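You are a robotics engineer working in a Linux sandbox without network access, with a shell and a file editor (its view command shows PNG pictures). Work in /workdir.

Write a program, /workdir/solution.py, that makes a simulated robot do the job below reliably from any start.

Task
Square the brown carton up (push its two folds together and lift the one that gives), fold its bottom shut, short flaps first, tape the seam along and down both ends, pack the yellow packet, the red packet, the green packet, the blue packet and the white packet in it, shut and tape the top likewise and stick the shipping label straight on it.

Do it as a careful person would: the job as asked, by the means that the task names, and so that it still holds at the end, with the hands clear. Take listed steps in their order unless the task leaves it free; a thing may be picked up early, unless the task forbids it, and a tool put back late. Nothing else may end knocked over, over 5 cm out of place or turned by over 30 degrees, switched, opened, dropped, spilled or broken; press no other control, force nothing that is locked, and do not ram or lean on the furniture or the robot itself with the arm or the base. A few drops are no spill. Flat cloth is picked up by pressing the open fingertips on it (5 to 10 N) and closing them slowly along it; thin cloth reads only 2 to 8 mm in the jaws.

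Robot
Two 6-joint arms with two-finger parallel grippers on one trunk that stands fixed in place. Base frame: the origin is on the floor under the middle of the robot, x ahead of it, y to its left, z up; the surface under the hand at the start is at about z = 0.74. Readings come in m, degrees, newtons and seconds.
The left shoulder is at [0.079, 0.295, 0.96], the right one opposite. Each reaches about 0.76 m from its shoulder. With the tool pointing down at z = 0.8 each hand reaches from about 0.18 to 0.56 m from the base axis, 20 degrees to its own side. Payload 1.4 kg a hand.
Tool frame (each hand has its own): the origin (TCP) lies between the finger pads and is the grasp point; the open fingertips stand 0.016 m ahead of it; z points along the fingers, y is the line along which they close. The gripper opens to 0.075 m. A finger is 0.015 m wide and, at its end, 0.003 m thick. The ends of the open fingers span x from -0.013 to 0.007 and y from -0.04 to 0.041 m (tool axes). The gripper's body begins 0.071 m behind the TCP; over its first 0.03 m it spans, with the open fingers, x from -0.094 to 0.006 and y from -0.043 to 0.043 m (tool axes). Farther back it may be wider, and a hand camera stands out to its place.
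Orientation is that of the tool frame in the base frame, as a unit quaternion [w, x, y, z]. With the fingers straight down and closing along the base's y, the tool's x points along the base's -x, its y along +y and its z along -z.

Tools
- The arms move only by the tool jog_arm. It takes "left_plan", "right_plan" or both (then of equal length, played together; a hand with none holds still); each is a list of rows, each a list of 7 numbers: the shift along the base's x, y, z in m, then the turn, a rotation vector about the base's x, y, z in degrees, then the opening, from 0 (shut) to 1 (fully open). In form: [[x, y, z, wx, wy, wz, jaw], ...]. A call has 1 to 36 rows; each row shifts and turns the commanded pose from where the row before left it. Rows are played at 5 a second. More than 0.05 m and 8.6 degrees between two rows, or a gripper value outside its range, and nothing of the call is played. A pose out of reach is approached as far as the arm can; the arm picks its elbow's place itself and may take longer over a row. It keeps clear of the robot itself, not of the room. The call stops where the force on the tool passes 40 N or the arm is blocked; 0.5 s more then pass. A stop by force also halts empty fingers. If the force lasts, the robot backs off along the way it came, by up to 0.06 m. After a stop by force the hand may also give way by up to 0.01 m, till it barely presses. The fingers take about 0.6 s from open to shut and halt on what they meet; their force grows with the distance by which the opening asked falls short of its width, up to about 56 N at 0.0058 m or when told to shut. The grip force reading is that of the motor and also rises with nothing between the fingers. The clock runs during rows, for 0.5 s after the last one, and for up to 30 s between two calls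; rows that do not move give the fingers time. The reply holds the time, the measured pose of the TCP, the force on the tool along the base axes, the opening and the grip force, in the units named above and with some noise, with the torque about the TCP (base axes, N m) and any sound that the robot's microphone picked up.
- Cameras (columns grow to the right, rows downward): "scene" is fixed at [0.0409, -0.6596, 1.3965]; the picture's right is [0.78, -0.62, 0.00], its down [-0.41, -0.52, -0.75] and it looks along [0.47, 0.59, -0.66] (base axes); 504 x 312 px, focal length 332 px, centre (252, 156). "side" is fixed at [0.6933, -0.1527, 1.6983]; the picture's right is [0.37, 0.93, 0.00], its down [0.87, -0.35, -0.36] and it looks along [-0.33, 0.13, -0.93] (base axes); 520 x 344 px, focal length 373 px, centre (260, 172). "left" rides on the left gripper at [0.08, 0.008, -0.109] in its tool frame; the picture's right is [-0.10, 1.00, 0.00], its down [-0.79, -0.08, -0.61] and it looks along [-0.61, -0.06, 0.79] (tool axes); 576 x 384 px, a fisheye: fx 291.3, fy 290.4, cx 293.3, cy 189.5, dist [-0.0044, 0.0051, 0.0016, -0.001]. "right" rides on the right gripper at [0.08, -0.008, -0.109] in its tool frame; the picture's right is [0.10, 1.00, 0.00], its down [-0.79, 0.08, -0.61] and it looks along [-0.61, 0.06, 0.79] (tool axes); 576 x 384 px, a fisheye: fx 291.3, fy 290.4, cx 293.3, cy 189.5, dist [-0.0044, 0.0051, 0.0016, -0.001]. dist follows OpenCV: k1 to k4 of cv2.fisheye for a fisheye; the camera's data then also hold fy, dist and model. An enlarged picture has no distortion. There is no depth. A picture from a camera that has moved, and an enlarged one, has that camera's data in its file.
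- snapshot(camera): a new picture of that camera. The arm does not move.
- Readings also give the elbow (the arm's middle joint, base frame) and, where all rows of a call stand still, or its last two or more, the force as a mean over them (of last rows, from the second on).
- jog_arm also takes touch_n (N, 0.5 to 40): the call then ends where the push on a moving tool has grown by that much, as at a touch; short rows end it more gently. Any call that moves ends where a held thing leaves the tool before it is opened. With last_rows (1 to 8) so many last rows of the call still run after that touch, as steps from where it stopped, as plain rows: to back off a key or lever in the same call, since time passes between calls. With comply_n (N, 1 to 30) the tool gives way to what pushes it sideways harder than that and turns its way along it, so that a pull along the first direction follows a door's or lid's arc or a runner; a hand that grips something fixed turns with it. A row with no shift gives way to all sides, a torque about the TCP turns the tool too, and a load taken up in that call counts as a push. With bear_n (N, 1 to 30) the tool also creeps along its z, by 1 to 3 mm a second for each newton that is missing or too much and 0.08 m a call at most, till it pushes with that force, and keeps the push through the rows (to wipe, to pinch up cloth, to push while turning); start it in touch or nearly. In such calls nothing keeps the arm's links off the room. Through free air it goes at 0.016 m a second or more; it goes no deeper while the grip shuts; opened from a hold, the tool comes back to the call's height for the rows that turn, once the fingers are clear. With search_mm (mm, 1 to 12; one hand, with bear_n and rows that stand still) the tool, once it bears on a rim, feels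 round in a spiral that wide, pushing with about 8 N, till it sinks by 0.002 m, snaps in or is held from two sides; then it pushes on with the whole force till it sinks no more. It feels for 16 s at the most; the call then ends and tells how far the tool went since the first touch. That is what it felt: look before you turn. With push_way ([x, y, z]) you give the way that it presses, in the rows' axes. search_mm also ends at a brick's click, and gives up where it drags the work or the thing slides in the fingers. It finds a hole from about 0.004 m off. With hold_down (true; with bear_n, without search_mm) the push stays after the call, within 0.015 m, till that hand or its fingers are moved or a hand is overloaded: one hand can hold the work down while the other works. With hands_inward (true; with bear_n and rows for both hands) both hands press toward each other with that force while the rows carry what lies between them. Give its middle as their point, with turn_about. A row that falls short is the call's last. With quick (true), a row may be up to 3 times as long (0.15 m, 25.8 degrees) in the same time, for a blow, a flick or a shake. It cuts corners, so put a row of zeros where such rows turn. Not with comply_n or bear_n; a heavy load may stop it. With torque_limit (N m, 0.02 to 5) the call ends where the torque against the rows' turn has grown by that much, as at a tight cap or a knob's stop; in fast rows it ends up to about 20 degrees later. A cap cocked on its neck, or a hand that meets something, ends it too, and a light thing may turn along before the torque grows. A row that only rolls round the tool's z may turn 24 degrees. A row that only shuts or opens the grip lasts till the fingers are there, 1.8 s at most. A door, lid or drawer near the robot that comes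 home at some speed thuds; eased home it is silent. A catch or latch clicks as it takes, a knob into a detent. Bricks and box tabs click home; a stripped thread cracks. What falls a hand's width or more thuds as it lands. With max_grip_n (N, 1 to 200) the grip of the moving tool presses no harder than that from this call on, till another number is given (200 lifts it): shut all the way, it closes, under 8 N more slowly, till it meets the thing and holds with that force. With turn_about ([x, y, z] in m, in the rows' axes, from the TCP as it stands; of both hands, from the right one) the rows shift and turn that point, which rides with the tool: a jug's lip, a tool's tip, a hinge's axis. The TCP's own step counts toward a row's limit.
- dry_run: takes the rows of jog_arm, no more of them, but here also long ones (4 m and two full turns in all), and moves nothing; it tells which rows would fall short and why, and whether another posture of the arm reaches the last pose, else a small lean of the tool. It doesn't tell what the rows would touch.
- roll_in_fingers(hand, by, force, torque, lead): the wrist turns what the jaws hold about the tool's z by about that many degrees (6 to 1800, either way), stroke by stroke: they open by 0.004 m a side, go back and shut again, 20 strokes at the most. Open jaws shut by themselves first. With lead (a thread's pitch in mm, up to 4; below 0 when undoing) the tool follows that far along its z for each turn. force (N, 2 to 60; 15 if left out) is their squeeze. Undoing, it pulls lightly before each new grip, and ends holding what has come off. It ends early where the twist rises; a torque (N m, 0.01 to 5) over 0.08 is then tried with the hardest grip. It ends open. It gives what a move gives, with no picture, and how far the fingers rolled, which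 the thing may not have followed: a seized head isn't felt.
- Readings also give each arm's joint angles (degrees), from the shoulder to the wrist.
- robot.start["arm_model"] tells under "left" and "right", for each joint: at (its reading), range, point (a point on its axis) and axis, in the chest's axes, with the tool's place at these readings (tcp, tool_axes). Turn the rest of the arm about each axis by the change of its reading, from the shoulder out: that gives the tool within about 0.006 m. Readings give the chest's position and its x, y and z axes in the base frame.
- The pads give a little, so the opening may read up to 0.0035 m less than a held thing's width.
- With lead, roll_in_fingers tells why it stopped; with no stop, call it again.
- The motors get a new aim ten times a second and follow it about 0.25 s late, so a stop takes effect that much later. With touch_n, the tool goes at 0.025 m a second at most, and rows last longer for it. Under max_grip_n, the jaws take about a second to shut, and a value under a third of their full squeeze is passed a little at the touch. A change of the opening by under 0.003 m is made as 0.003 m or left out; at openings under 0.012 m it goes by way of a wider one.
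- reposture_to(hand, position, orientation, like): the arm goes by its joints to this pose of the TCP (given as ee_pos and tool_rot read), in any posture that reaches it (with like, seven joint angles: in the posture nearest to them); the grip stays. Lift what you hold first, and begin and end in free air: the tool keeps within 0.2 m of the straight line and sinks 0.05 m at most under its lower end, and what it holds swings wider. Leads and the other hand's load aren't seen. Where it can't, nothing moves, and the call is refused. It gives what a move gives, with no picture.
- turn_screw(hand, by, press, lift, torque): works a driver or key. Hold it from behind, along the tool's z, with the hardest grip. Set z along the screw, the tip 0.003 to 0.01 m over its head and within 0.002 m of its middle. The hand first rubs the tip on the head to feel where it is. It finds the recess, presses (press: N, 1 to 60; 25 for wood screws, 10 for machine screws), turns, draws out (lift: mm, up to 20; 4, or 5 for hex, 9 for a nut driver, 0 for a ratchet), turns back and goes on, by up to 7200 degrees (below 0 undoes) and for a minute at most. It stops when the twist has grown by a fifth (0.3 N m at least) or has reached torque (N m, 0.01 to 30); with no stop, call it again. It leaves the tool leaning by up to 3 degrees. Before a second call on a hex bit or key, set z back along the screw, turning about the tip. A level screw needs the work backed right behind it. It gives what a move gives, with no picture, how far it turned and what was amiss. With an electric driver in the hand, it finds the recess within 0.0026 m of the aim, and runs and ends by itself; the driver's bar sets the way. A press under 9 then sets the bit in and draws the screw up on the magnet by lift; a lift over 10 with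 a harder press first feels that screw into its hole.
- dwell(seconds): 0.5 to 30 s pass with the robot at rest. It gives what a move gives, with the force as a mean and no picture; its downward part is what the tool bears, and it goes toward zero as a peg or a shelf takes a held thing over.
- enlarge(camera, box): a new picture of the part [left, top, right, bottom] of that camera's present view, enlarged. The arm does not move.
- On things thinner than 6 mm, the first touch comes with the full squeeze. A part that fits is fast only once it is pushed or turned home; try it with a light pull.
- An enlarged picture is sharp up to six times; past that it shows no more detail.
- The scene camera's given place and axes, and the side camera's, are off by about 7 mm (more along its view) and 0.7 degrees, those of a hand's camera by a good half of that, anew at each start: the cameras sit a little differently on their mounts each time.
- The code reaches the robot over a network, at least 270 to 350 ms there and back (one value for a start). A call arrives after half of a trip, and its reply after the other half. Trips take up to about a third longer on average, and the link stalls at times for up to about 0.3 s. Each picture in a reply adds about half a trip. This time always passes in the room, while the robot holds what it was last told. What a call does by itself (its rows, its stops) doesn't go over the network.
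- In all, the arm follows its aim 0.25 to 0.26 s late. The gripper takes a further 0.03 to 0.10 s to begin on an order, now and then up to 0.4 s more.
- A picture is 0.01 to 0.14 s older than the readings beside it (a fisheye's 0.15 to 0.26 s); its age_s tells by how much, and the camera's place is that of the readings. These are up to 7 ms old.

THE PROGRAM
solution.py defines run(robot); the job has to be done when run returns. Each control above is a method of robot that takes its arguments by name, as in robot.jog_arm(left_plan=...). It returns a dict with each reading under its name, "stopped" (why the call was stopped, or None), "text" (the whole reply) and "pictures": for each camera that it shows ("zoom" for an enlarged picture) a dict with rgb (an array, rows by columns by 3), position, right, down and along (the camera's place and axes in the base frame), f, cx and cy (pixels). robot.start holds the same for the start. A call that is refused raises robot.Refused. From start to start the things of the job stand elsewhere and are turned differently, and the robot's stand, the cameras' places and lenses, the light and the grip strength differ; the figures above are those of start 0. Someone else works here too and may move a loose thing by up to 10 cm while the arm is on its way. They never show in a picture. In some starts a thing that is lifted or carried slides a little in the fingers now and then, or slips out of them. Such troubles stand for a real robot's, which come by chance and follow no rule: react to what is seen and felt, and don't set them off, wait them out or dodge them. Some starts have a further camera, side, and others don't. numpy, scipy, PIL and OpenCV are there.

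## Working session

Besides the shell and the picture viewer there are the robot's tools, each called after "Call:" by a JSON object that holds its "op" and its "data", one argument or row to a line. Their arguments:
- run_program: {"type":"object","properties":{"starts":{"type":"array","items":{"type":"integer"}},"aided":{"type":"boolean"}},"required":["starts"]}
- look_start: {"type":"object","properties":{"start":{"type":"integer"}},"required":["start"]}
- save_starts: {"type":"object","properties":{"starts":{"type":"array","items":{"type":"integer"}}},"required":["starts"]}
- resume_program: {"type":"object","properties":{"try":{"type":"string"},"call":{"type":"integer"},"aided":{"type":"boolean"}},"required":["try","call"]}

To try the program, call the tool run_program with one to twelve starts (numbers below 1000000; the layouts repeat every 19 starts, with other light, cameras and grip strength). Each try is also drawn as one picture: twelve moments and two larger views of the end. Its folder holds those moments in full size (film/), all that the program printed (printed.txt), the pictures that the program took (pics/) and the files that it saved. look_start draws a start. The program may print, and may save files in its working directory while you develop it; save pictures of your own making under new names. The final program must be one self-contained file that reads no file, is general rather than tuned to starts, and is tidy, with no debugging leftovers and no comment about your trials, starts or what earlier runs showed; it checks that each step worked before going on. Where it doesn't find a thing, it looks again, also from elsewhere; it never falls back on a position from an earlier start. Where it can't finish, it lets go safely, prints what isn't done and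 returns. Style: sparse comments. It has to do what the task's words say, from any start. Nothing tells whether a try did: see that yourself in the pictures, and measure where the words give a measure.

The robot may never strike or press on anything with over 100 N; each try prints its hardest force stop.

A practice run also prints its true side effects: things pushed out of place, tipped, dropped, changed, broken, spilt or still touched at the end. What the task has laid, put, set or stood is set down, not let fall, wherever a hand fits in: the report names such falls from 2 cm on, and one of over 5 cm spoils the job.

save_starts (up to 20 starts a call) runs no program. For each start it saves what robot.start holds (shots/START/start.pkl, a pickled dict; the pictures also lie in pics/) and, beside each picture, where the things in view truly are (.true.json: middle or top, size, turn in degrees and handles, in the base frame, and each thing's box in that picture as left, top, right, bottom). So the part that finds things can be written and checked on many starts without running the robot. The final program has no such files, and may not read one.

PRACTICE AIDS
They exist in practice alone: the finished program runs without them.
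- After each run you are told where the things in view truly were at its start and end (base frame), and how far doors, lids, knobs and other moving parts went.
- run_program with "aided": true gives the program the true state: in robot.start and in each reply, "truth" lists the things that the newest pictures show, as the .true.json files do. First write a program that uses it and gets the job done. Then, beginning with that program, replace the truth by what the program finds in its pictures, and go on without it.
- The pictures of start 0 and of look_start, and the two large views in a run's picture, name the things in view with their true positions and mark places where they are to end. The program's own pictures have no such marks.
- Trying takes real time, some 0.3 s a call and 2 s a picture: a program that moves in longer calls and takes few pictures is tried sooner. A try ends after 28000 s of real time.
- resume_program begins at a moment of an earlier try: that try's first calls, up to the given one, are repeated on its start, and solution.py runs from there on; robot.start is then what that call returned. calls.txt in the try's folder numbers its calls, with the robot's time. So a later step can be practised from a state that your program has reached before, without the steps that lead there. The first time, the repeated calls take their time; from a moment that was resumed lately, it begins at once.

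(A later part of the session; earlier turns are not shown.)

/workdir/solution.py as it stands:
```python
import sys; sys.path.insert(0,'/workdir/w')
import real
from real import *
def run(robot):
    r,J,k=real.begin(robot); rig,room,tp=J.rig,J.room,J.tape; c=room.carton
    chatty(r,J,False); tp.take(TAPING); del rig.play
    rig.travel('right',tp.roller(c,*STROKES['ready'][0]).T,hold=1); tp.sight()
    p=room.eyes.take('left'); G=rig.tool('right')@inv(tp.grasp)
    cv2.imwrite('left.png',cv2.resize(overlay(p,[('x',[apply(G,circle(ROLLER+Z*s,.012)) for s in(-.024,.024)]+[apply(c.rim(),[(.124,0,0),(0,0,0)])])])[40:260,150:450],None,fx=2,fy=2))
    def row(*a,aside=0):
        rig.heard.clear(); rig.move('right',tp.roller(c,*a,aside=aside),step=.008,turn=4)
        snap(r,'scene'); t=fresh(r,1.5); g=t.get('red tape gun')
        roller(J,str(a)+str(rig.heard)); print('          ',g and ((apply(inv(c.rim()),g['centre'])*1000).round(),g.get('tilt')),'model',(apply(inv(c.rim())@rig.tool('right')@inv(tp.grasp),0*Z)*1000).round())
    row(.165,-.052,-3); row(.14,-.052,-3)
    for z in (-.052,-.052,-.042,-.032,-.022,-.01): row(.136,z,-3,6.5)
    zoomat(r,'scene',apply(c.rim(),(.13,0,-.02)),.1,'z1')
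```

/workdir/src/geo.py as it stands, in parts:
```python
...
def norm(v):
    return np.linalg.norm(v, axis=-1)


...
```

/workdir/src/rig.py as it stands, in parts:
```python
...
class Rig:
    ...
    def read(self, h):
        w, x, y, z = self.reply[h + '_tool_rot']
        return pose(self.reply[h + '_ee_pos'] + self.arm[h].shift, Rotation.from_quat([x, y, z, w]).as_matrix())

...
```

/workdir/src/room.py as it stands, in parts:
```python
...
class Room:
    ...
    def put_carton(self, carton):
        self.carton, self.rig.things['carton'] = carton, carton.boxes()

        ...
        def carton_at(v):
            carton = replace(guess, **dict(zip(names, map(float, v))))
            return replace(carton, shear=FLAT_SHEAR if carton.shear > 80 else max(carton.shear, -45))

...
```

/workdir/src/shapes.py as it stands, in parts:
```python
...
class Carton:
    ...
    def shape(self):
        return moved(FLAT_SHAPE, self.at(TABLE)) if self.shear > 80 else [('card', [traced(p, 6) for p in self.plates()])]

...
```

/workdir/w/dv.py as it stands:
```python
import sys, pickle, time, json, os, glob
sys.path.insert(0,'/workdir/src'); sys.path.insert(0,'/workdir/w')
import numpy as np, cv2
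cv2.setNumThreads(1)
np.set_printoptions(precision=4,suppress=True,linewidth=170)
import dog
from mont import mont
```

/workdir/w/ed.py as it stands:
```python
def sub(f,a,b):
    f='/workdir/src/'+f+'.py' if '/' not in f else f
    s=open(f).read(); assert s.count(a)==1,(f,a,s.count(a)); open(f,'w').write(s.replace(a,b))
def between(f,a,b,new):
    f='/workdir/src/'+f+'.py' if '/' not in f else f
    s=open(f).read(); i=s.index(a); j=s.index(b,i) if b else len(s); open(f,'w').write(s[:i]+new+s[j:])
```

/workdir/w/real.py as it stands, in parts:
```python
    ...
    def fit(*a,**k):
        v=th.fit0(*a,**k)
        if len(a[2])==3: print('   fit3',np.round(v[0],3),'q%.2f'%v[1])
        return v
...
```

```bash
cd /workdir; cat src/room.py; cat w/real.py; cat w/stub.py
```

```text
from sight import *

# ---------------------------------------------------------------- the room

UNEXPLORED = [Box(pose((0.65, 0, TABLE)), (1, 2, 0.2)), Box(pose((0.8, 0, 0.9)), (0.44, 2, 0.6))]
RESTING = (PACKET, PACKET[[0, 2, 1]], PACKET[[1, 2, 0]])
FEEDER_IN_LABEL = pose((0, 0.026, -0.0375))
GOOD = 0.5


def step_in(profile, first, last):
    """The index from first to last at which a profile rises most."""
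    return max(range(max(first, 3), min(last, len(profile) - 3)), key=lambda k: sum(profile[k:k + 3]) - sum(profile[k - 3:k]))


def shift_between(A, B):
    return norm((A - B)[:3, 3]) + 0.001 * abs(wrap(heading(A[:, 0]) - heading(B[:, 0]), 180))


def outline(box):
    return [apply(box.T, p) for p in block(2 * box.half + 0.01)]


class Room:
    """What stands where, as far as it has been seen."""

    def __init__(self, rig):
        self.rig, self.eyes = rig, Eyes(rig)
        self.rng = np.random.default_rng(1)
        self.where, self.size, self.carton = {}, {colour: PACKET for colour in COLOURS}, None
        self.guesses, self.views, self.missing = [], [], set()
        self.edge = self.right_edge = self.wood = None
        rig.things['unexplored'] = UNEXPLORED

    def parts(self, name, T):
        if name == 'gun':
            return [Box(T @ pose(middle), size) for middle, size in GUN_BOXES]
        if name == 'label':
            return [Box(T @ FEEDER_IN_LABEL, FEEDER), Box(T, (*LABEL, 0.002))]
        return [Box(T, self.size[name])]

    def put(self, name, T):
        self.where[name], self.rig.things[name] = T, self.parts(name, T)

    def put_carton(self, carton):
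        self.carton, self.rig.things['carton'] = carton, carton.boxes()

    def tour(self, spread=0):
        """Pictures of the whole table by both hands."""
        pictures = []
        for h in HANDS:
            self.rig.park(OTHER[h])
            for q in LOOKING_POSTURES + self.rng.uniform(-spread, spread, LOOKING_POSTURES.shape):
                self.rig.travel(h, q, STROKE, hold=2)
                pictures.append(self.eyes.take(h))
        return pictures

    def viewpoint(self, h, points, earlier=(), ignore=(), rise=(40, 88)):
        """A posture from which the camera has a free view of the points, unlike the earlier ones."""
        rig, arm, n, between = self.rig, self.rig.arm[h], 3000, self.rng.uniform
        middle = points.mean(0)
        radius = norm(points - middle).max()
        turn, up, tilt, roll = np.radians([between(0, 360, n), between(*rise, n), between(10, 26, n), between(0, 360, n)])
        way = np.stack([np.cos(turn) * np.cos(up), np.sin(turn) * np.cos(up), np.sin(up)], -1)
        sight = np.stack([-np.sin(tilt), between(-0.25, 0.25, n), np.cos(tilt)], -1)
        R = tool(-way, np.stack([np.cos(roll), np.sin(roll), 0 * roll], -1)) @ np.swapaxes(tool(sight, X), 1, 2)
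        eye = middle + way * (between(0.2, 0.33, (n, 1)) + 0.7 * radius)
        q, margin = arm.ik(pose(eye - R @ self.eyes.mount[h][:3, 3], R))
        keep = (margin > 6) & (np.abs(q[:, 4] - 90) < 65)
        q, eye, way, R = q[keep], eye[keep], way[keep], R[keep] @ self.eyes.mount[h][:3, :3]
        seen = self.eyes.bare[h].shows((points - eye[:, None]) @ R)
        cost = norm((q - rig.joints(h)) * (1.5, 1.5, 1, 0.7, 0.7, 0.5)) / 500 + 0.5 * norm(eye - middle)
        for picture in earlier:
            cost += 2 * np.maximum(way @ unit(picture.T[:3, 3] - middle) - 0.7, 0)
        best = np.argsort(cost - seen.mean(1))[:150]
        best = best[rig.clearance(h, q[best], jaw=STROKE) > 0.025][:40]
        require(len(best), f'the {h} hand finds no place to look from')
        rays = points[:, None] + (eye[best, None, None] - points[:, None]) * np.linspace(0.05, 0.95, 16)[:, None]
        rays = np.pad(rays, ((0, 0),) * 3 + ((0, 1),), constant_values=0.008)
        other = rig.arm[OTHER[h]].balls(rig.joints(OTHER[h]))
        clear = (gap(rays, other) > 0) & (box_gap(rays, rig.boxes(('unexplored', *ignore))) > 0)
        return q[best[np.argmin(cost[best] - (seen[best] & clear).mean(1))]]

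    def look(self, hands, points, **how):
        pictures = []
        for h in hands:
            self.rig.travel(h, self.viewpoint(h, points, pictures, **how), STROKE, hold=1)
            pictures.append(self.eyes.take(h))
            self.rig.idle.add(h)
        return pictures

    def clutter(self, but=()):
        """Polygons that may look like card."""
        boxes = [box for name, boxes in self.rig.things.items() if name not in ('carton', 'unexplored', *but) for box in boxes]
        return [traced(rectangle(0.1, 1.2, self.wood - 0.005, 1, TABLE), 10)] + [p for box in boxes for p in outline(box)]

    def survey(self, pictures):
        table, card = (fused(pictures, kind, TABLE) for kind in ('table', 'card'))
        row, column = (lambda x: round((x - SEARCH_CORNER[0]) / SEARCH_RES)), (lambda y: round((y - SEARCH_CORNER[1]) / SEARCH_RES))
        top = np.maximum(table, card)
        near = step_in(top[:, column(-0.5):column(0.3)].mean(1), row(0.1), row(0.36))
        wood = step_in((card - table)[near + 3:near + 110].mean(0), column(0.1), column(0.5))
        right = step_in(top[near + 3:near + 70].mean(0), wood - 235, wood - 215)
        self.edge = SEARCH_CORNER[0] + near * SEARCH_RES
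        self.right_edge, self.wood = SEARCH_CORNER[1] + vec(right, wood) * SEARCH_RES
        x, y, yaw = grid(self.edge + np.arange(0.36, 0.6, 0.012), self.wood - np.arange(0.25, 0.72, 0.015), range(-15, 16, 3)).T
        sheet = leaflet_among(pictures, placed(x, y, TABLE, yaw)) @ LEAFLET_SLOPE
        self.rig.things['leaflet'] = [Box(sheet @ pose((0.15, 0, -0.045)), (0.32, 0.44, 0.1))]
        for name in ('gun', 'label', 'green', 'blue', 'red', 'yellow', 'white'):
            if not self.pick_out(name, pictures):
                self.hunt(name)
        x, y, yaw = search(pictures, FLAT_SHAPE, TABLE, range(-175, 0, 5), 1, lambda x, y: y < self.wood - 0.15)[0]
        self.put_carton(Carton(x, y, yaw, shear=FLAT_SHEAR))
        self.fit_carton(best_views(pictures, self.carton.shape(), 5), [self.carton])
        del self.rig.things['unexplored']

    def forms(self, name, tumbled):
        """(shape, height of its origin, size) for the ways in which a thing may lie."""
        if name in COLOURS:
            return ([(packet_shape(name, size), TABLE + size[2] / 2, size) for size in RESTING] if tumbled
                    else [(packet_shape(name), TABLE + PACKET[2] / 2, PACKET)])
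        return [(GUN_SHAPE, TABLE + 0.029, None) if name == 'gun' else (LABEL_SHAPE, TABLE + FEEDER[2], None)]

    def pick_out(self, name, pictures, near=None, tumbled=False):
        """Finds a thing in pictures, anywhere or where it was; True if it is there."""
        others = self.rig.boxes((name, 'carton', 'unexplored', *self.missing))
        yaws = range(-140, -39, 10) if name == 'label' else range(0, 360, 10)

        def vacant(x, y):
            return np.all([x > self.edge] + [box.distance(np.stack([x, y, 0 * x + TABLE + 0.02], -1)) > 0.012 for box in others], 0)

        results = []
        for shape, z, size in self.forms(name, tumbled):
            z = z if tumbled or near is None else max(z, near[2, 3])

            def shape_at(v):
                return moved(shape, placed(v[0], v[1], z, v[2]))

            starts = (search(pictures, shape, z, yaws, 3, vacant) if near is None
                      else [vec(*near[:2, 3], heading(near[:, 0]))])
            for start in starts:
                views = best_views(pictures, shape_at(start), 4)
                if views:
                    v, quality = fit(views, shape_at, start, (0.006, 0.006, 4))
                    results.append((quality, placed(v[0], v[1], z, v[2]), size))
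                    if quality > 0.7:
                        break
        quality, T, size = max(results, key=lambda r: r[0], default=(0, None, None))
        if quality < GOOD:
            return False
        self.size[name] = size
        self.put(name, T)
        self.missing.discard(name)
        return True

    def again(self, name, pictures):
        """Finds a thing that has been seen before."""
        return any(self.pick_out(name, pictures, near, tumbled) for tumbled in (False, True)[:1 + (name in COLOURS)]
                   for near in (self.where[name], None))

    def check(self, h, name):
        """Makes sure of a thing's place with this hand's camera, from where it is or else from better places."""
        picture, before = self.eyes.take(h), self.where[name]
        if self.pick_out(name, [picture], before) and shift_between(before, self.where[name]) < 0.02:
            return True
        self.put(name, before)
        if not self.again(name, [picture] + self.look([h, h], circle(before[:3, 3], 0.12, 8), ignore=[name])):
            self.lose(name, before[:3, 3])
            raise Trouble(f'the {name} is not where it was')
        return False

    def lose(self, name, near):
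        self.where[name] = placed(*near[:2], TABLE, 0)
        self.rig.things[name] = [Box(self.where[name], (0.2, 0.2, 0.12))]
        self.missing.add(name)

    def hunt(self, name):
        """Looks for a thing round its last place and then all over the table."""
        places = [vec(self.edge + x, y, TABLE) for y in (0.2, -0.05, -0.4) for x in (0.1, 0.32)]
        if name in self.where:
            places = [self.where[name][:3, 3]] + sorted(places, key=lambda p: norm(p - self.where[name][:3, 3]))
        for place in places:
            h = 'left' if place[1] > -0.1 else 'right'
            self.rig.park(OTHER[h])
            pictures = self.look([h, h], circle(place, 0.12, 8), ignore=[name])
            if any(self.pick_out(name, pictures, None, tumbled) for tumbled in (False, True)[:1 + (name in COLOURS)]):
                return
        raise Trouble(f'the {name} is nowhere to be seen')

    def fit_carton(self, pictures, guesses, free=(), reach=0.0):
        """Fits the best of the guesses, tried within reach of where they stand; True if that matches."""
        names, clutter = ('x', 'y', 'yaw', *free), self.clutter()
        windows = [Window(p, guesses[0].shape(), reach + 0.1, clutter) for p in pictures]
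        span = np.arange(-reach, reach + 0.001, 0.03)
        guesses = [replace(c, x=c.x + dx, y=c.y + dy) for c in guesses for dx, dy in grid(span, span)]
        guess = max(guesses, key=lambda c: sum(w.score(shape) for shape in [c.shape()] for w in windows))

        def carton_at(v):
            carton = replace(guess, **dict(zip(names, map(float, v))))
            return replace(carton, shear=FLAT_SHEAR if carton.shear > 80 else max(carton.shear, -45))

        v, self.quality = fit(pictures, lambda v: carton_at(v).shape(), [getattr(guess, name) for name in names],
                              (0.012, 0.012, 4) + (8,) * len(free), clutter)
        if self.quality > GOOD:
            self.put_carton(carton_at(v))
        return self.quality > GOOD

    def see_carton(self, hands=HANDS, free=()):
        guesses, self.views, reach = self.guesses or [self.carton], [], 0
        for _ in range(3):
            self.views += self.look(hands, guesses[0].plates()[[0, 1, 3, 4, 6, 7, 9, 10], 2:].reshape(-1, 3), ignore=['carton'])
            if not self.fit_carton(self.views, guesses, free, reach):
                reach += 0.12
            elif min(math.hypot(c.x - self.carton.x, c.y - self.carton.y) for c in guesses) > 0.05:
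                guesses, reach = [self.carton] + guesses, 0
            else:
                if any(c.floored and not c.standing for c in guesses):
                    self.tell_way_up()
                self.guesses = []
                return self.carton
        raise Trouble('the carton is not as expected')

    def on_top(self, kind, z, across):
        """How much of a band along the carton's top shows this kind of surface in the last views."""
        points = apply(self.carton.at(z), grid(np.linspace(-0.11, 0.11, 23), np.linspace(-across, across, 5), [0]))
        votes = np.array([p.shows(points) * p.sample(evidence(p, kind), p.project(points)) for p in self.views]).sum(0)
        return (votes > 0).sum() / max((votes != 0).sum(), 1)

    def tell_way_up(self):
        """With one end shut the outline is much the same every way up, but the top is taped, plain or open."""
        seen = self.carton
        if self.on_top('tape', TABLE + 0.189, 0.01) > 0.4:
            carton = Carton(seen.x, seen.y, seen.yaw, standing=True, near=90, far=90, ends=90)
        else:
            carton = Carton(seen.x, seen.y, seen.yaw, standing=self.on_top('lit', TABLE + 0.18, 0.05) < 0.55, floored=True)
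        if carton != seen and not self.fit_carton(self.views, [carton]):
            self.put_carton(carton)
"""dev harness: runs the job's steps on the simulator, logs belief against truth, saves states for resume"""
from hz import *
import job as jobm, room as roomm, traceback
from job import *
S=os.getcwd().split('start')[-1]
PARTS=lambda J:dict(job=J,rig=J.rig,room=J.room,eyes=J.room.eyes,carton=J.carton,packets=J.packets,tape=J.tape,label=J.label)
REFS=('robot','rig','room','eyes','packets','tape','label')
def dump(J): return {k:{a:b for a,b in o.__dict__.items() if a not in REFS and a!='views' and not(k=='job' and a=='carton') and not callable(b)} for k,o in PARTS(J).items()}
def restore(J,D):
    for k,o in PARTS(J).items(): o.__dict__.update(D[k])
def fresh(r,since=8): return {k:t for k,t in r.truth.items() if t['at']>=r.time-since}
def cartonerr(r,c,since=8):
    T=fresh(r,since); P=c.plates().mean(1)[::3]; d=[]; s=''
    for k,t in T.items():
        if k=='brown carton' or (k.startswith('brown carton') and k.endswith('wall')):
            e=P-vec(*t['centre']); d.append(e[norm(e).argmin()])
    if d: s+='err%s'%(1000*np.mean(d,0)).round().astype(int)
    if 'brown carton' in T: s+=' dyaw%.1f tilt%s'%(wrap(c.yaw-T['brown carton']['yaw'],180),T['brown carton'].get('tilt'))
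    return s+' '+' '.join('%s=%d'%(k[13:].replace(' flap','').replace(' bottom','B').replace(' top','T').replace(' wall','W').replace('ight','').replace('eft','').replace('ront','').replace('ack',''),round(t['now'])) for k,t in sorted(T.items()) if k.startswith('brown carton ') and 'now' in t and abs(t['now'])>2)
def cs(c): return '(%.3f %.3f %.0f sh%.0f %s%s e%.0f n%.0f f%.0f)'%(c.x,c.y,c.yaw,c.shear,'S' if c.standing else 'L','F' if c.floored else '',c.ends,c.near,c.far)
NAMES={'gun':'red tape gun','label':'shipping label',**{c:c+' packet' for c in COLOURS}}
def thingerr(r,name,T,since=8):
    t=fresh(r,since).get(NAMES[name])
    return 'err%s dyaw%.1f'%((1000*(T[:3,3]-vec(*t['centre']))).round().astype(int),wrap(heading(T[:,0])-t['yaw'],180))+(' tilt%s'%t['tilt'] if t.get('tilt') else '') if t else 'no truth'
def overlay(p,shape):
    im=p.rgb.copy(); im[p.hidden]=im[p.hidden]//2
    for _,polys in shape:
        for q in polys: cv2.polylines(im,[np.rint(np.clip(p.project(q),-3000,3000)*16).astype(np.int32)],True,(0,255,0),1,cv2.LINE_AA,4)
    return im[...,::-1]
def bare(pics):
    import copy; out=[copy.copy(p) for p in pics]
    for p in out: p.colours=None
    return out
def spy(J,r):
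    R=J.room; fc=R.fit_carton; po=R.pick_out
    def fit_carton(pictures,guesses,*a,**k):
        t0=time.process_time(); ok=fc(pictures,guesses,*a,**k); c=R.carton
        print('  #%d fit %s q%.2f'%(r.n,ok,R.quality),cs(c),cartonerr(r,c,60 if len(pictures)>4 else 12),'cpu%.1f'%(time.process_time()-t0))
        cv2.imwrite('fit%d.jpg'%r.n,np.hstack([overlay(p,c.shape()) for p in pictures[-3:]]))
        pickle.dump((bare(pictures),guesses,a,k,dump(J),fresh(r,12)),open('fit%d.pkl'%r.n,'wb'))
        return ok
    def pick_out(name,pictures,*a,**k):
        ok=po(name,pictures,*a,**k)
        print('  #%d see %s %s'%(r.n,name,ok),R.where[name][:2,3].round(3) if ok else '',thingerr(r,name,R.where[name],90 if len(pictures)>4 else 8) if ok else '')
        if len(pictures)<5: pickle.dump((bare(pictures),name,a,k,dump(J),fresh(r,12)),open('see%d.pkl'%r.n,'wb'))
        return ok
    R.fit_carton,R.pick_out=fit_carton,pick_out
    import things as th
    if not hasattr(th,'fit0'): th.fit0=th.fit
    def fit(*a,**k):
        v=th.fit0(*a,**k)
        if len(a[2])==3: print('   fit3',np.round(v[0],3),'q%.2f'%v[1])
        return v
    th.fit=fit
    ot=R.on_top
    def on_top(*a): v=ot(*a); print('   on_top',a[0],'%.2f'%v); return v
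    R.on_top=on_top; R.__dict__.setdefault('views',[])
    tp=J.tape; sg=tp.sight; sk=tp.stroke
    def sight(*a):
        try: sg(*a)
        finally: d=tp.grasp@inv(TAPING); print('   sight droop %.1f'%np.degrees(-logr(d[:3,:3])[1]),'shift',(1000*(tp.grasp-TAPING)[:3,3]).round(1))
    def stroke(name,*a,**k): v=sk(name,*a,**k); roller(J,name+' ['+v+']'); return v
    tp.sight,tp.stroke=sight,stroke
def glance(r,tag):
    ims=[snap(r,c).rgb for c in r.cams]; cv2.imwrite('step_%s.jpg'%tag,np.hstack([i[:312] for i in ims])[...,::-1])
def nearstate(t):
    f=min(glob.glob('/workdir/states/%s/*.pkl'%S),key=lambda f:abs(float(f.split('/')[-1][:-4])-t)); print('state',f,t); return f
def roller(J,tag=''):
    rig=J.rig; G=inv(J.room.carton.rim())@rig.tool('right')@inv(J.tape.grasp); p=apply(G,ROLLER)*1000; F=rig.force('right')@J.room.carton.rim()[:3,:3]
    print('      roller %s a%.0f w%.0f z%.0f lean%.0f side%.0f yaw%.0f F%s tq%s o%.4f'%(tag,*p,np.degrees(np.arctan2(G[0,0],-G[2,0])),np.degrees(np.arcsin(G[2,2])),np.degrees(np.arcsin(G[0,2])),F.round(),(vec(*rig.reply['right_wrist_torque'])@J.room.carton.rim()[:3,:3]).round(2),rig.opening('right')))
def begin(robot,limit=5400):
    r=Shim(robot,limit); os.makedirs('/workdir/states/'+S,exist_ok=True)
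    if 'arm_model' in r.start and r.time<1: r.first=dict(r.start); J=Job(r); k=0
    else:
        if 'time_s' not in r.start: raise SystemExit('no time in start')
        k,r.n,r.first,D=pickle.load(open(nearstate(r.time),'rb')); r.start=r.first; J=Job(r); restore(J,D)
    r.cams=[c for c in('side','scene') if c in r.first['pictures']]
    spy(J,r); return r,J,k
def mark(r,J,k,tag=''):
    J.rig.call('dwell',seconds=.5)
    pickle.dump((k,r.n,r.first,dump(J)),open('/workdir/states/%s/%.1f.pkl'%(S,r.time),'wb')); print('== step %d %s call %d t%.0f'%(k,tag,r.n,r.time))
def go(robot,upto=99,tries=1,hook=None):
    r,J,k0=begin(robot)
    if hook: hook(r,J)
    steps=J.steps()
    for k in range(k0,min(upto+1,len(steps))):
        what,step,*a=steps[k]
        if k>k0: mark(r,J,k,what)
        ok=False
        T=tries(k) if callable(tries) else tries
        for _ in range(T):
            try: step(*a); ok=True; break
            except Trouble as e:
                print('!! TROUBLE',what,':',e,[l.name+':%d'%l.lineno for l in traceback.extract_tb(e.__traceback__)[1:]],'call',r.n); glance(r,'trouble%d'%r.n)
                for h in HANDS: show(J.rig,h)
                if T>1:
                    try: J.recover()
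                    except Trouble as e: print('!! in recover',e)
        glance(r,k)
        if J.room.carton and k>2: print('   now',cs(J.room.carton),cartonerr(r,J.room.carton,3))
        if k==0 and ok: R=J.room; print('   edge %.3f right %.3f wood %.3f leaflet'%(R.edge,R.right_edge,R.wood),J.rig.things['leaflet'][0].T[:2,3].round(2),'agree',R.eyes.agreeing.astype(int)); pickle.dump(dump(J),open('/workdir/states/survey%d.pkl'%(int(S)%19),'wb'))
        if not ok: print('STOPPED at step',k); return r,J
    mark(r,J,k+1,'end'); return r,J
def chatty(r,J,truth=True):
    p=J.rig.play
    def play(paths,*a,**k):
        try: return p(paths,*a,**k)
        finally:
            s=''
            for h in paths:
                T=J.rig.tool(h); e=(J.rig.read(h)-J.rig.sent[h])[:3,3]*1000
                s+=' %s%s e%s %.0f° F%s'%(h[0],apply(T,FINGERTIP).round(3),e.round().astype(int),angle(J.rig.read(h),J.rig.sent[h]),J.rig.force(h).round().astype(int))
            if truth and (len(paths)>1 or truth>1): snap(r,r.cams[0]); s+=' '+' '.join(x for x in cartonerr(r,J.room.carton,.1).split() if '=' in x or 'tilt' in x)
            print('    #%d'%r.n,s)
    J.rig.play=play
import sys; sys.path.insert(0,'/workdir/w')
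import real
from real import *
def run(robot):
    r,J=real.go(robot,17,tries=3)
```

```bash
cd /workdir; head -20 src/geo.py; for f in arm eyes shapes sight; do head -6 src/$f.py; done; python3 -c "import pyflakes" ; grep -n "dbg\|quality" src/*.py | head -30; cat w/hz.py | head -60; cat w/dog.py
```

```text
"""Squares up a flat carton, tapes its bottom, packs five packets, tapes its top and labels it."""
import itertools
import math
import re
from dataclasses import dataclass, replace

import cv2
import numpy as np
from scipy.optimize import minimize
from scipy.sparse.csgraph import dijkstra
from scipy.spatial.transform import Rotation

X, Y, Z = np.eye(3)
HANDS = ('left', 'right')
SIDE = {'left': -1, 'right': 1}
OTHER = {'left': 'right', 'right': 'left'}
TABLE = 0.74


class Trouble(Exception):
from geo import *

# ---------------------------------------------------------------- kinematics

UPPER, FORE, RISE, WRIST = 0.264, 0.245, 0.06, 0.074
TCP_FROM_WRIST = vec(0.044, 0, 0.1664)
from rig import *

# ---------------------------------------------------------------- cameras

LOOKING_POSTURES = np.array([
    [-21, -33, 160, 18, 48, 64], [-17, 35, 89, 73, 41, 109], [40, 54, 42, 63, 86, 72], [66, -21, 159, 12, 152, -72],
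from eyes import *

# ---------------------------------------------------------------- shapes

COLOURS = ('yellow', 'red', 'green', 'blue', 'white')
PACKET = vec(0.095, 0.05, 0.034)
from shapes import *

# ---------------------------------------------------------------- finding things

TINTS = {'card': (57, 15, 0.28, 1.5), 'red': (3, 24, 0.5, 3), 'yellow': (80, 10, 0.55, 3), 'green': (135, 35, 0.32, 3),
         'blue': (-138, 35, 0.3, 3), 'disc': (61, 9, 0.42, 0.88), 'tape': (64, 12, 0.68, 3),
src/eyes.py:183:        self.dbg = view, point, norm(miss), points, start
src/room.py:144:                    v, quality = fit(views, shape_at, start, (0.006, 0.006, 4))
src/room.py:145:                    results.append((quality, placed(v[0], v[1], z, v[2]), size))
src/room.py:146:                    if quality > 0.7:
src/room.py:148:        quality, T, size = max(results, key=lambda r: r[0], default=(0, None, None))
src/room.py:149:        if quality < GOOD:
src/room.py:202:        v, self.quality = fit(pictures, lambda v: carton_at(v).shape(), [getattr(guess, name) for name in names],
src/room.py:204:        if self.quality > GOOD:
src/room.py:206:        return self.quality > GOOD
src/things.py:176:        quality = fit([room.eyes.take('right')], lambda v: moved(shape, place @ placed(v[0], v[1], 0, v[2])), (0, 0, 0), (0.008, 0.008, 4))[1]
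src/things.py:177:        require(quality > 0.3, f'the {colour} packet is not seen in the carton')
src/things.py:305:        v, quality = fit([self.room.eyes.take('right', False)], lambda v: moved(HUB_SHAPE, gun @ slid(v)), (0, 0), (3, 0.006))
src/things.py:306:        require(quality > GOOD, 'the tape gun is not in the fingers as it should be')
src/things.py:425:        v, quality = fit(self.room.views, lambda v: moved(LABEL_SHAPE[:1], place @ placed(v[0], v[1], 0, v[2])), (0, 0, 0), (0.01, 0.01, 5))
src/things.py:426:        return place @ placed(v[0], v[1], 0, v[2]) if quality > GOOD else None
from dv import *
from sight import *
class Shim:
    """robot with watchdog, call counter and the newest truth"""
    def __init__(s,robot,limit):
        sys.stdout=open('log.txt','w',buffering=1); dog.start(limit,200)
        s._r=robot; s.Refused=robot.Refused; s.start=dict(robot.start); s.n=0; s.truth={}; s.time=s.start.get('time_s',0); s.note(s.start)
    def note(s,r):
        s.time=r.get('time_s',s.time)
        for t in r.get('truth') or []: s.truth[t['name']]=dict(t,at=s.time)
    def __getattr__(s,n):
        a=getattr(s._r,n)
        def f(**kw):
            dog.pet(); r=a(**kw); dog.pet(); s.n+=1; s.note(r)
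            if n not in('snapshot','enlarge'):
                extra=[l[:200] for l in r['text'].split('\n') if l and l.replace('rip','').strip(', ')!='heard:' and not l.startswith(('stops so far','stopped in','left_','right_','time_s','chest','left joints allow','right joints allow'))]
                if extra: print('   >> %.0fs'%s.time,extra)
            return r
        return f
OFF0={'left':vec(-.2,.3,-.3,.9,.1,-.2),'right':vec(-.6,.2,0,.4,-1.2,2.8)}
def rig0(robot,limit=900):
    r=Shim(robot,limit); S=pickle.load(open('/workdir/shots/0/start.pkl','rb'))
    if 'left_ee_pos' not in r.start: r.start=r.dwell(seconds=.5)
    r.start.setdefault('arm_model',S['arm_model']); r.start.setdefault('chest position',S['chest position'])
    rig=Rig(r)
    for h in HANDS: rig.correct(h,OFF0[h],0*X)
    return r,rig
def show(rig,h,tag=''):
    T=rig.tool(h); e=(rig.read(h)-rig.sent[h])[:3,3]*1000
    print('  %s t%.0f %s p%s e%s er%.1f F%s o%.4f g%.0f q%s'%(tag,rig.reply['time_s'],h[0],T[:3,3].round(3),e.round(),angle(rig.read(h),rig.sent[h]),rig.force(h),rig.opening(h),rig.reply[h+'_finger_force'],rig.joints(h).round().astype(int)))
def snap(r,cam,name=None):
    p=r.snapshot(camera=cam)['pictures'][cam]
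    if name: cv2.imwrite(name+'.png',p['rgb'][...,::-1])
    return Picture(cam,p)
def zoomat(r,cam,P,rad,name):
    c=snap(r,cam); uv=c.project(np.asarray(P,float)); k=rad/norm(P-c.T[:3,3])*c.f[0]
    p=r.enlarge(camera=cam,box=[int(b) for b in(max(0,uv[0]-k*1.5),max(0,uv[1]-k),min(c.w,uv[0]+k*1.5),min(c.h,uv[1]+k))])['pictures']['zoom']
    cv2.imwrite(name+'.png',p['rgb'][...,::-1])
def tell(r,word,cams=('side','scene')):
    for c in cams: snap(r,c)
    for k,t in r.truth.items():
        if any(w in k for w in word.split('|')) and t['at']>r.time-3: print('    ',{a:b for a,b in t.items() if a not in('box','at')})
import threading, time, os, sys, faulthandler
last=[time.time()]
def pet(): last[0]=time.time()
def start(total=900, idle=120):
    t0=time.time(); pet()
    faulthandler.dump_traceback_later(total+30, exit=True)
    def watch():
        while True:
            time.sleep(2)
            if time.time()-t0>total or time.time()-last[0]>idle:
                print('WATCHDOG',time.time()-t0,time.time()-last[0],flush=True); faulthandler.dump_traceback(file=sys.__stderr__); os._exit(3)
    threading.Thread(target=watch,daemon=True).start()
class Petted:
    def __init__(s,robot): s.__dict__['_r']=robot
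    def __getattr__(s,n):
        a=getattr(s._r,n)
        if n in('start','Refused'): return a
        def f(**kw):
            pet(); r=a(**kw); pet(); return r
        return fTraceback (most recent call last):
  File "<string>", line 1, in <module>
    import pyflakes
ModuleNotFoundError: No module named 'pyflakes'
```

```bash
cd /workdir; cat src/shapes.py | sed -n 1,115p
```

```text
from eyes import *

# ---------------------------------------------------------------- shapes

COLOURS = ('yellow', 'red', 'green', 'blue', 'white')
PACKET = vec(0.095, 0.05, 0.034)
HALF_LONG, HALF_SHORT, HALF_HIGH, SHUT, FLAP = 0.1238, 0.088, 0.0505, 0.053, 0.085
FLAT_SHEAR = 87
LABEL, FEEDER = vec(0.076, 0.114), vec(0.12, 0.118, 0.075)
ROLL, ROLLER = vec(0.035, 0.009, 0), vec(0.139, -0.05, 0)
GUN_BOXES = (((0.035, 0.009, 0), (0.106, 0.106, 0.058)), ((-0.087, -0.017, -0.003), (0.134, 0.024, 0.052)),
             ((0.118, -0.036, 0), (0.07, 0.055, 0.058)))


def rectangle(x0, x1, y0, y1, z):
    return np.array([(x0, y0, z), (x1, y0, z), (x1, y1, z), (x0, y1, z)])


def circle(middle, radius, n=16):
    return np.array([middle + radius * level(360 * k / n) for k in range(n)])


def traced(corners, n):
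    """A polygon with n points to each edge, so that it bends with the fisheye."""
    s = (np.arange(n) / n)[:, None]
    return (corners[:, None] * (1 - s) + np.roll(corners, -1, 0)[:, None] * s).reshape(-1, 3)


def prism(top, height, n=3):
    low = top - Z * height
    sides = [np.array([top[k - 1], top[k], low[k], low[k - 1]]) for k in range(len(top))]
    return [traced(p, n) for p in [top] + sides]


def block(size, middle=np.zeros(3), n=3):
    x, y, z = np.asarray(size) / 2
    return prism(rectangle(-x, x, -y, y, z) + middle, 2 * z, n)


def moved(shape, T):
    return [(kind, [apply(T, p) for p in polygons]) for kind, polygons in shape]


def packet_shape(colour, size=None):
    """Layers of (what shows there, polygons); without a size the packet lies print up."""
    body = block(PACKET if size is None else size)
    layers = [(colour + ' top', body[:1])] + ([] if colour == 'white' else [(colour + ' side', body)])
    if size is None:
        stripe = traced(rectangle(-0.0475, 0.0475, -0.025, -0.014, 0.017), 3)
        layers += [('red' if colour in ('yellow', 'white') else 'white', [stripe]),
                   ('disc', [circle(vec(-0.03, 0.006, 0.017), 0.013)])]
    return layers


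@dataclass(frozen=True)
class Carton:
    """Lying, its upper end faces the robot. The angles are those of the upper end's flaps."""
    x: float
    y: float
    yaw: float
    shear: float = 0
    standing: bool = False
    floored: bool = False
    near: float = 0
    far: float = 0
    ends: float = 0

    @property
    def deep(self):
        return SHUT if self.floored else HALF_HIGH + FLAP

    def at(self, z):
        return placed(self.x, self.y, z, self.yaw)

    def rim(self):
        return self.at(TABLE + self.deep + SHUT)

    def covers(self, point):
        return (np.abs(apply(inv(self.at(0)), point)[:2]) < (HALF_LONG, HALF_SHORT)).all()

    def frame(self):
        if self.standing:
            return self.at(TABLE + self.deep)
        return self.at(TABLE + 0.004 + (HALF_SHORT - 0.004) * cos(self.shear)) @ pose(R=rot(X, 90))

    def plates(self):
        less = 0.0046 * abs(sin(self.shear))
        end, side = (HALF_LONG - less) * X, (HALF_SHORT - less) * vec(sin(self.shear), cos(self.shear), 0)
        corners = [-end - side, end - side, end + side, side - end]
        plates = []
        for k, upper in enumerate((self.near, self.ends, self.far, self.ends)):
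            a, b = corners[k], corners[(k + 1) % 4]
            along = unit(b - a)
            inward = vec(-along[1], along[0], 0)
            plates.append(np.array([a, b, b, a]) + np.outer((1, 1, -1, -1), Z * HALF_HIGH))
            for up, bent in ((1, upper), (-1, 90 * self.floored)):
                foot = np.array([a + along * 0.004, b - along * 0.004]) + Z * up * HALF_HIGH
                plates.append(np.vstack([foot, foot[::-1] + FLAP * (Z * up * cos(bent) + inward * sin(bent))]))
        return apply(self.frame(), np.vstack(plates)).reshape(-1, 4, 3)

    def shape(self):
        return moved(FLAT_SHAPE, self.at(TABLE)) if self.shear > 80 else [('card', [traced(p, 6) for p in self.plates()])]

    def boxes(self):
        return [Box(pose(p.mean(0), tool(p[3] - p[0], p[1] - p[0])), (norm(p[1] - p[0]), 0.004, norm(p[3] - p[0])))
                for p in self.plates()]


FLAT_SHAPE = [('card', prism(rectangle(-0.2025, 0.2025, -0.134, 0.134, 0.012), 0.012, 8))]
GUN_SHAPE = [('handle', [circle(ROLL + Z * 0.027, 0.037)] + block((0.13, 0.02, 0.034), vec(-0.089, -0.017, 0))),
             ('roll', prism(circle(ROLL + Z * 0.024, 0.053), 0.048, 1))]
HUB_SHAPE = [('handle', [circle(ROLL + Z * 0.027, 0.037, 40)])]
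LABEL_SHAPE = [('paper', [traced(rectangle(-0.038, 0.038, -0.057, 0.057, 0), 4)]),
               ('feeder', [traced(rectangle(-0.056, 0.056, -0.022, 0.079, 0), 4)])]
LEAFLET_SLOPE = pose(R=rot(Y, -60))
```

```bash
cd /workdir/w; cat > build.py <<'EOF'
"""concatenates src/ into one file; reports names that are never used"""
import re,sys,ast,collections
out=''
for m in 'geo arm rig eyes shapes sight room carton things job'.split():
    s=open('/workdir/src/%s.py'%m).read()
    s=re.sub(r'^from \w+ import \*\n\n?','',s,flags=re.M)
    out+=('\n\n' if out else '')+s.rstrip('\n')+'\n'
open(sys.argv[1] if len(sys.argv)>1 else '/workdir/solution.py','w').write(out)
t=ast.parse(out); used=collections.Counter(); made=set()
for n in ast.walk(t):
    if isinstance(n,ast.Name): (used.update([n.id]) if isinstance(n.ctx,ast.Load) else made.add(n.id))
    elif isinstance(n,ast.Attribute): (used.update([n.attr]) if isinstance(n.ctx,ast.Load) else made.add(n.attr))
    elif isinstance(n,(ast.FunctionDef,ast.ClassDef)): made.add(n.name)
    elif isinstance(n,ast.alias): made.add((n.asname or n.name).split('.')[0])
    elif isinstance(n,ast.arg): made.add(n.arg)
print(len(out.split('\n')),'lines; unused:',sorted(m for m in made if not used[m] and not m.startswith('_')))
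import builtins
print('undefined:',sorted({n.id for n in ast.walk(t) if isinstance(n,ast.Name)}-made-set(dir(builtins))-{h.name for h in ast.walk(t) if isinstance(h,ast.ExceptHandler)}))
for f in ast.walk(t):
    if isinstance(f,ast.FunctionDef):
        st={n.id for n in ast.walk(f) if isinstance(n,ast.Name) and isinstance(n.ctx,ast.Store)}|{a.arg for a in f.args.args}
        ld={n.id for n in ast.walk(f) if isinstance(n,ast.Name) and isinstance(n.ctx,ast.Load)}
        d=st-ld-{'_','self'}
        if d: print('  unused in',f.name,d)
print('long lines:',[k+1 for k,l in enumerate(out.split('\n')) if len(l)>150])
EOF
python3 - <<'EOF'
from ed import *
sub('room',"v, self.quality = fit(pictures, lambda v: carton_at(v).shape(), [getattr(guess, name) for name in names],\n                              (0.012","v, quality = fit(pictures, lambda v: carton_at(v).shape(), [getattr(guess, name) for name in names],\n                         (0.012")
sub('room',"if self.quality > GOOD:\n            self.put_carton(carton_at(v))\n        return self.quality > GOOD","if quality > GOOD:\n            self.put_carton(carton_at(v))\n        return quality > GOOD")
sub('eyes',"        self.dbg = view, point, norm(miss), points, start\n","")
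s=open('real.py').read()
s=s.replace("    R=J.room; fc=R.fit_carton; po=R.pick_out\n","""    R=J.room; fc=R.fit_carton; po=R.pick_out
    if not hasattr(roomm,'fit0'): roomm.fit0=roomm.fit
    def rfit(*a,**k): v=roomm.fit0(*a,**k); R.quality=v[1]; return v
    roomm.fit=rfit
""")
open('real.py','w').write(s)
EOF
python3 build.py /tmp/built.py; sed -n 95,215p ../src/eyes.py
```

```text
2313 lines; unused: ['agreeing', 'bearings', 'run']
undefined: []
long lines: []
            self.locate(picture)
            picture.T = pose()

    def take(self, h, hide_loads=True):
        rig = self.rig
        for _ in range(4):
            before = rig.read(h)
            picture = Picture(h, rig.call('snapshot', camera=h)['pictures'][h])
            if angle(before, rig.read(h)) < 0.12 and norm((before - rig.read(h))[:3, 3]) < 0.0005:
                break
        picture.state = {k: (rig.arm[k].ik(rig.read(k))[0], rig.opening(k), rig.load[k].balls if hide_loads else NO_BALLS)
                         for k in HANDS}
        self.locate(picture)
        return picture

    def locate(self, picture):
        groups, n = [], len(FINGER_BALLS)
        for h, (q, opening, load) in picture.state.items():
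            arm, own = self.rig.arm[h], picture.name == h
            if own:
                picture.T = arm.fk(arm.true(q)) @ self.mount[h]
            B = arm.balls(arm.true(q), np.vstack([hand_balls(opening), load])) + (0, 0, 0, 0.003 if own else 0.008)
            hand = B[15 + 2 * n:]
            groups += [B[k:k + 2] for k in range(14)] + [B[15:15 + n], B[15 + n:15 + 2 * n], hand[:10], hand[9:11]]
            groups += [hand[k:k + 1] for k in range(15, len(hand))] + ([] if own else [hand[10:15]])
        picture.hide(groups)
        picture.grey = self.grey[picture.name]

    def calibrate(self, pictures):
        """Finds the joints' offsets, the cameras' mounts and the table's grey from views of the table."""
        drawn = dict(self.mount)
        x = self.adjust(pictures, drawn, np.zeros(30), tracks(pictures, TABLE + 0.022, 0.1, 0.003, 0.045))
        self.adjust(pictures, drawn, x, [t for top, doubt in KNOWN_TOPS for t in tracks(pictures, TABLE + top, doubt, 0.00125, 0.01)])
        table = np.pad(grid(np.arange(0.3, 0.6, 0.01), np.arange(-0.55, 0.15, 0.01)), ((0, 0), (0, 1))) + Z * TABLE
        for h in HANDS:
            seen = np.vstack([p.sample(p.rgb, p.project(table))[p.shows(table)] for p in pictures if p.name == h]) + 4.0
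            seen = seen[(seen.mean(1) > 70) & (seen.mean(1) < 205)]
            warmth = seen[:, 0] / seen[:, 2]
            self.grey[h] = np.median(seen[np.abs(warmth / np.percentile(warmth, 20) - 1) < 0.06], 0)
        for p in pictures:
            self.locate(p)

    def adjust(self, pictures, drawn, x, found):
        """Bundle adjustment over the offsets and the mounts (x, in units of their spread)."""
        arms = self.rig.arm
        view, point, bearing = map(np.array, zip(*[(k, n, b) for n, (_, _, seen) in enumerate(found) for k, b in seen]))
        start, doubt = np.array([t[0] for t in found]), np.array([t[1] for t in found])
        joints = [arms[p.name].true(p.state[p.name][0]) - arms[p.name].offset for p in pictures]

        def model(x):
            return {h: (v[:6], arms[h].cancelling(v[:6]) + v[6:9] + BASE_BIAS, drawn[h] @ pose(v[9:12], rotv(v[12:])))
                    for h, v in zip(HANDS, x.reshape(2, -1) * SPREADS)}

        def cameras(x):
            M = model(x)
            return np.array([shifted(arms[p.name].fk(q + M[p.name][0]), M[p.name][1] - arms[p.name].shift) @ M[p.name][2]
                             for p, q in zip(pictures, joints)])

        points = start.copy()
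        for turn in range(18):
            T = cameras(x)
            if turn % 6 == 0:
                moved = [cameras(x + 0.01 * e) for e in np.eye(len(x))]
                slope = np.stack([np.c_[(M - T)[:, :3, 3], logr(M[:, :3, :3] @ T[:, :3, :3].transpose(0, 2, 1))]
                                  for M in moved], -1) / 0.01
            d = points[point] - T[view, :3, 3]
            u, ray = unit(d), np.einsum('nij,nj->ni', T[view, :3, :3], bearing)
            miss, slack = (u - ray) * 300, max(1, 20 * 0.7 ** turn)
            weight = 0.7 / np.sqrt(1 + (norm(miss) / slack) ** 2)[:, None]
            Jp = (np.eye(3) - u[:, :, None] * u[:, None]) * (300 * weight / norm(d)[:, None])[..., None]
            Jr = np.cross(ray[:, None], -np.eye(3)) * 300 * weight[..., None]
            Jx, e = np.concatenate([-Jp, Jr], 2) @ slope[view], miss * weight
            held = 10 + Z * (1 / (doubt ** 2 + ((points - start)[:, 2] / slack) ** 2))[:, None]
            V, W, g = held[:, None] * np.eye(3), np.zeros((len(points), 3, len(x))), (points - start) * held
            np.add.at(V, point, Jp.transpose(0, 2, 1) @ Jp)
            np.add.at(W, point, Jp.transpose(0, 2, 1) @ Jx)
            np.add.at(g, point, np.einsum('nij,ni->nj', Jp, e))
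            V, J = np.linalg.inv(V), Jx.reshape(-1, len(x))
            VW = V @ W
            H = J.T @ J - W.reshape(-1, len(x)).T @ VW.reshape(-1, len(x)) + 9 * np.eye(len(x))
            dx = -np.linalg.solve(H, J.T @ e.ravel() - np.einsum('nik,ni->k', VW, g) + 9 * x)
            x = x + dx
            points -= np.einsum('nij,nj->ni', V, g) + VW @ dx
        for h, (offset, shift, self.mount[h]) in model(x).items():
            self.rig.correct(h, offset, shift)
        for p in pictures:
            self.locate(p)
        self.agreeing = np.bincount(view, norm(miss) < 2, len(pictures))
        return x


def tracks(pictures, z, doubt, res, reach):
    """Patches at height z that show in several pictures, as (place, doubt of its height, [(picture, bearing)])."""
    corner, shape = vec(0.1, -0.72, z), (4 * int(0.18 / res), 4 * int(0.28 / res))
    half, search = 11, round(reach / res)
    flats, usable = zip(*[p.from_above(p.rgb, corner, shape, res) for p in pictures])
    flats = [cv2.GaussianBlur(f, (0, 0), 0.8) for f in flats]
    usable = np.array([cv2.erode(m, np.ones((2 * half + 1,) * 2), borderValue=0) for m in usable])
    cells = corner + np.pad(grid(np.arange(0, shape[0], 4), np.arange(0, shape[1], 4)) * res, ((0, 0), (0, 1)))
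    sharp = np.array([cv2.resize(np.float32((p.T[2, 3] - z) / norm(cells - p.T[:3, 3]) ** 2).reshape(shape[0] // 4, -1),
                                 shape[::-1]) for p in pictures]) * usable
    best, found = sharp.argmax(0), []
    for k, flat in enumerate(flats):
        strength = cv2.cornerMinEigenVal(flat[..., 2], 9) * ((best == k) & (sharp[k] > 1.5))
        peaks = np.argwhere((strength == cv2.dilate(strength, np.ones((11, 11)))) & (strength > 4e-5))
        for r, c in peaks[np.argsort(-strength[tuple(peaks.T)])][:60]:
            patch, place, seen = flat[r - half:r + half + 1, c - half:c + half + 1], corner + vec(r, c, 0) * res, []
            if min(r, c, shape[0] - 1 - r, shape[1] - 1 - c) < half + search:
                continue
            for j in np.flatnonzero(sharp[:, r, c] > 0.9):
                n = half + search
                fit = cv2.matchTemplate(flats[j][r - n:r + n + 1, c - n:c + n + 1], patch, cv2.TM_CCOEFF_NORMED)
                a, b = np.unravel_index(fit.argmax(), fit.shape)
                if fit[a, b] > 0.8 and 0 < min(a, b) and max(a, b) < 2 * search and usable[j, r + a - search, c + b - search]:
                    fine = [(v[0] - v[2]) / (2 * (v[0] + v[2]) - 4 * v[1] - 1e-9) for v in (fit[a - 1:a + 2, b], fit[a, b - 1:b + 2])]
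                    at = place + vec(a - search + fine[0], b - search + fine[1], 0) * res
                    seen.append((j, unit((at - pictures[j].T[:3, 3]) @ pictures[j].T[:3, :3])))
            if len(seen) >= max(3, 0.45 * np.sum(sharp[:, r, c] > 0.9)):
                found.append((place, doubt, seen))
    return found
```

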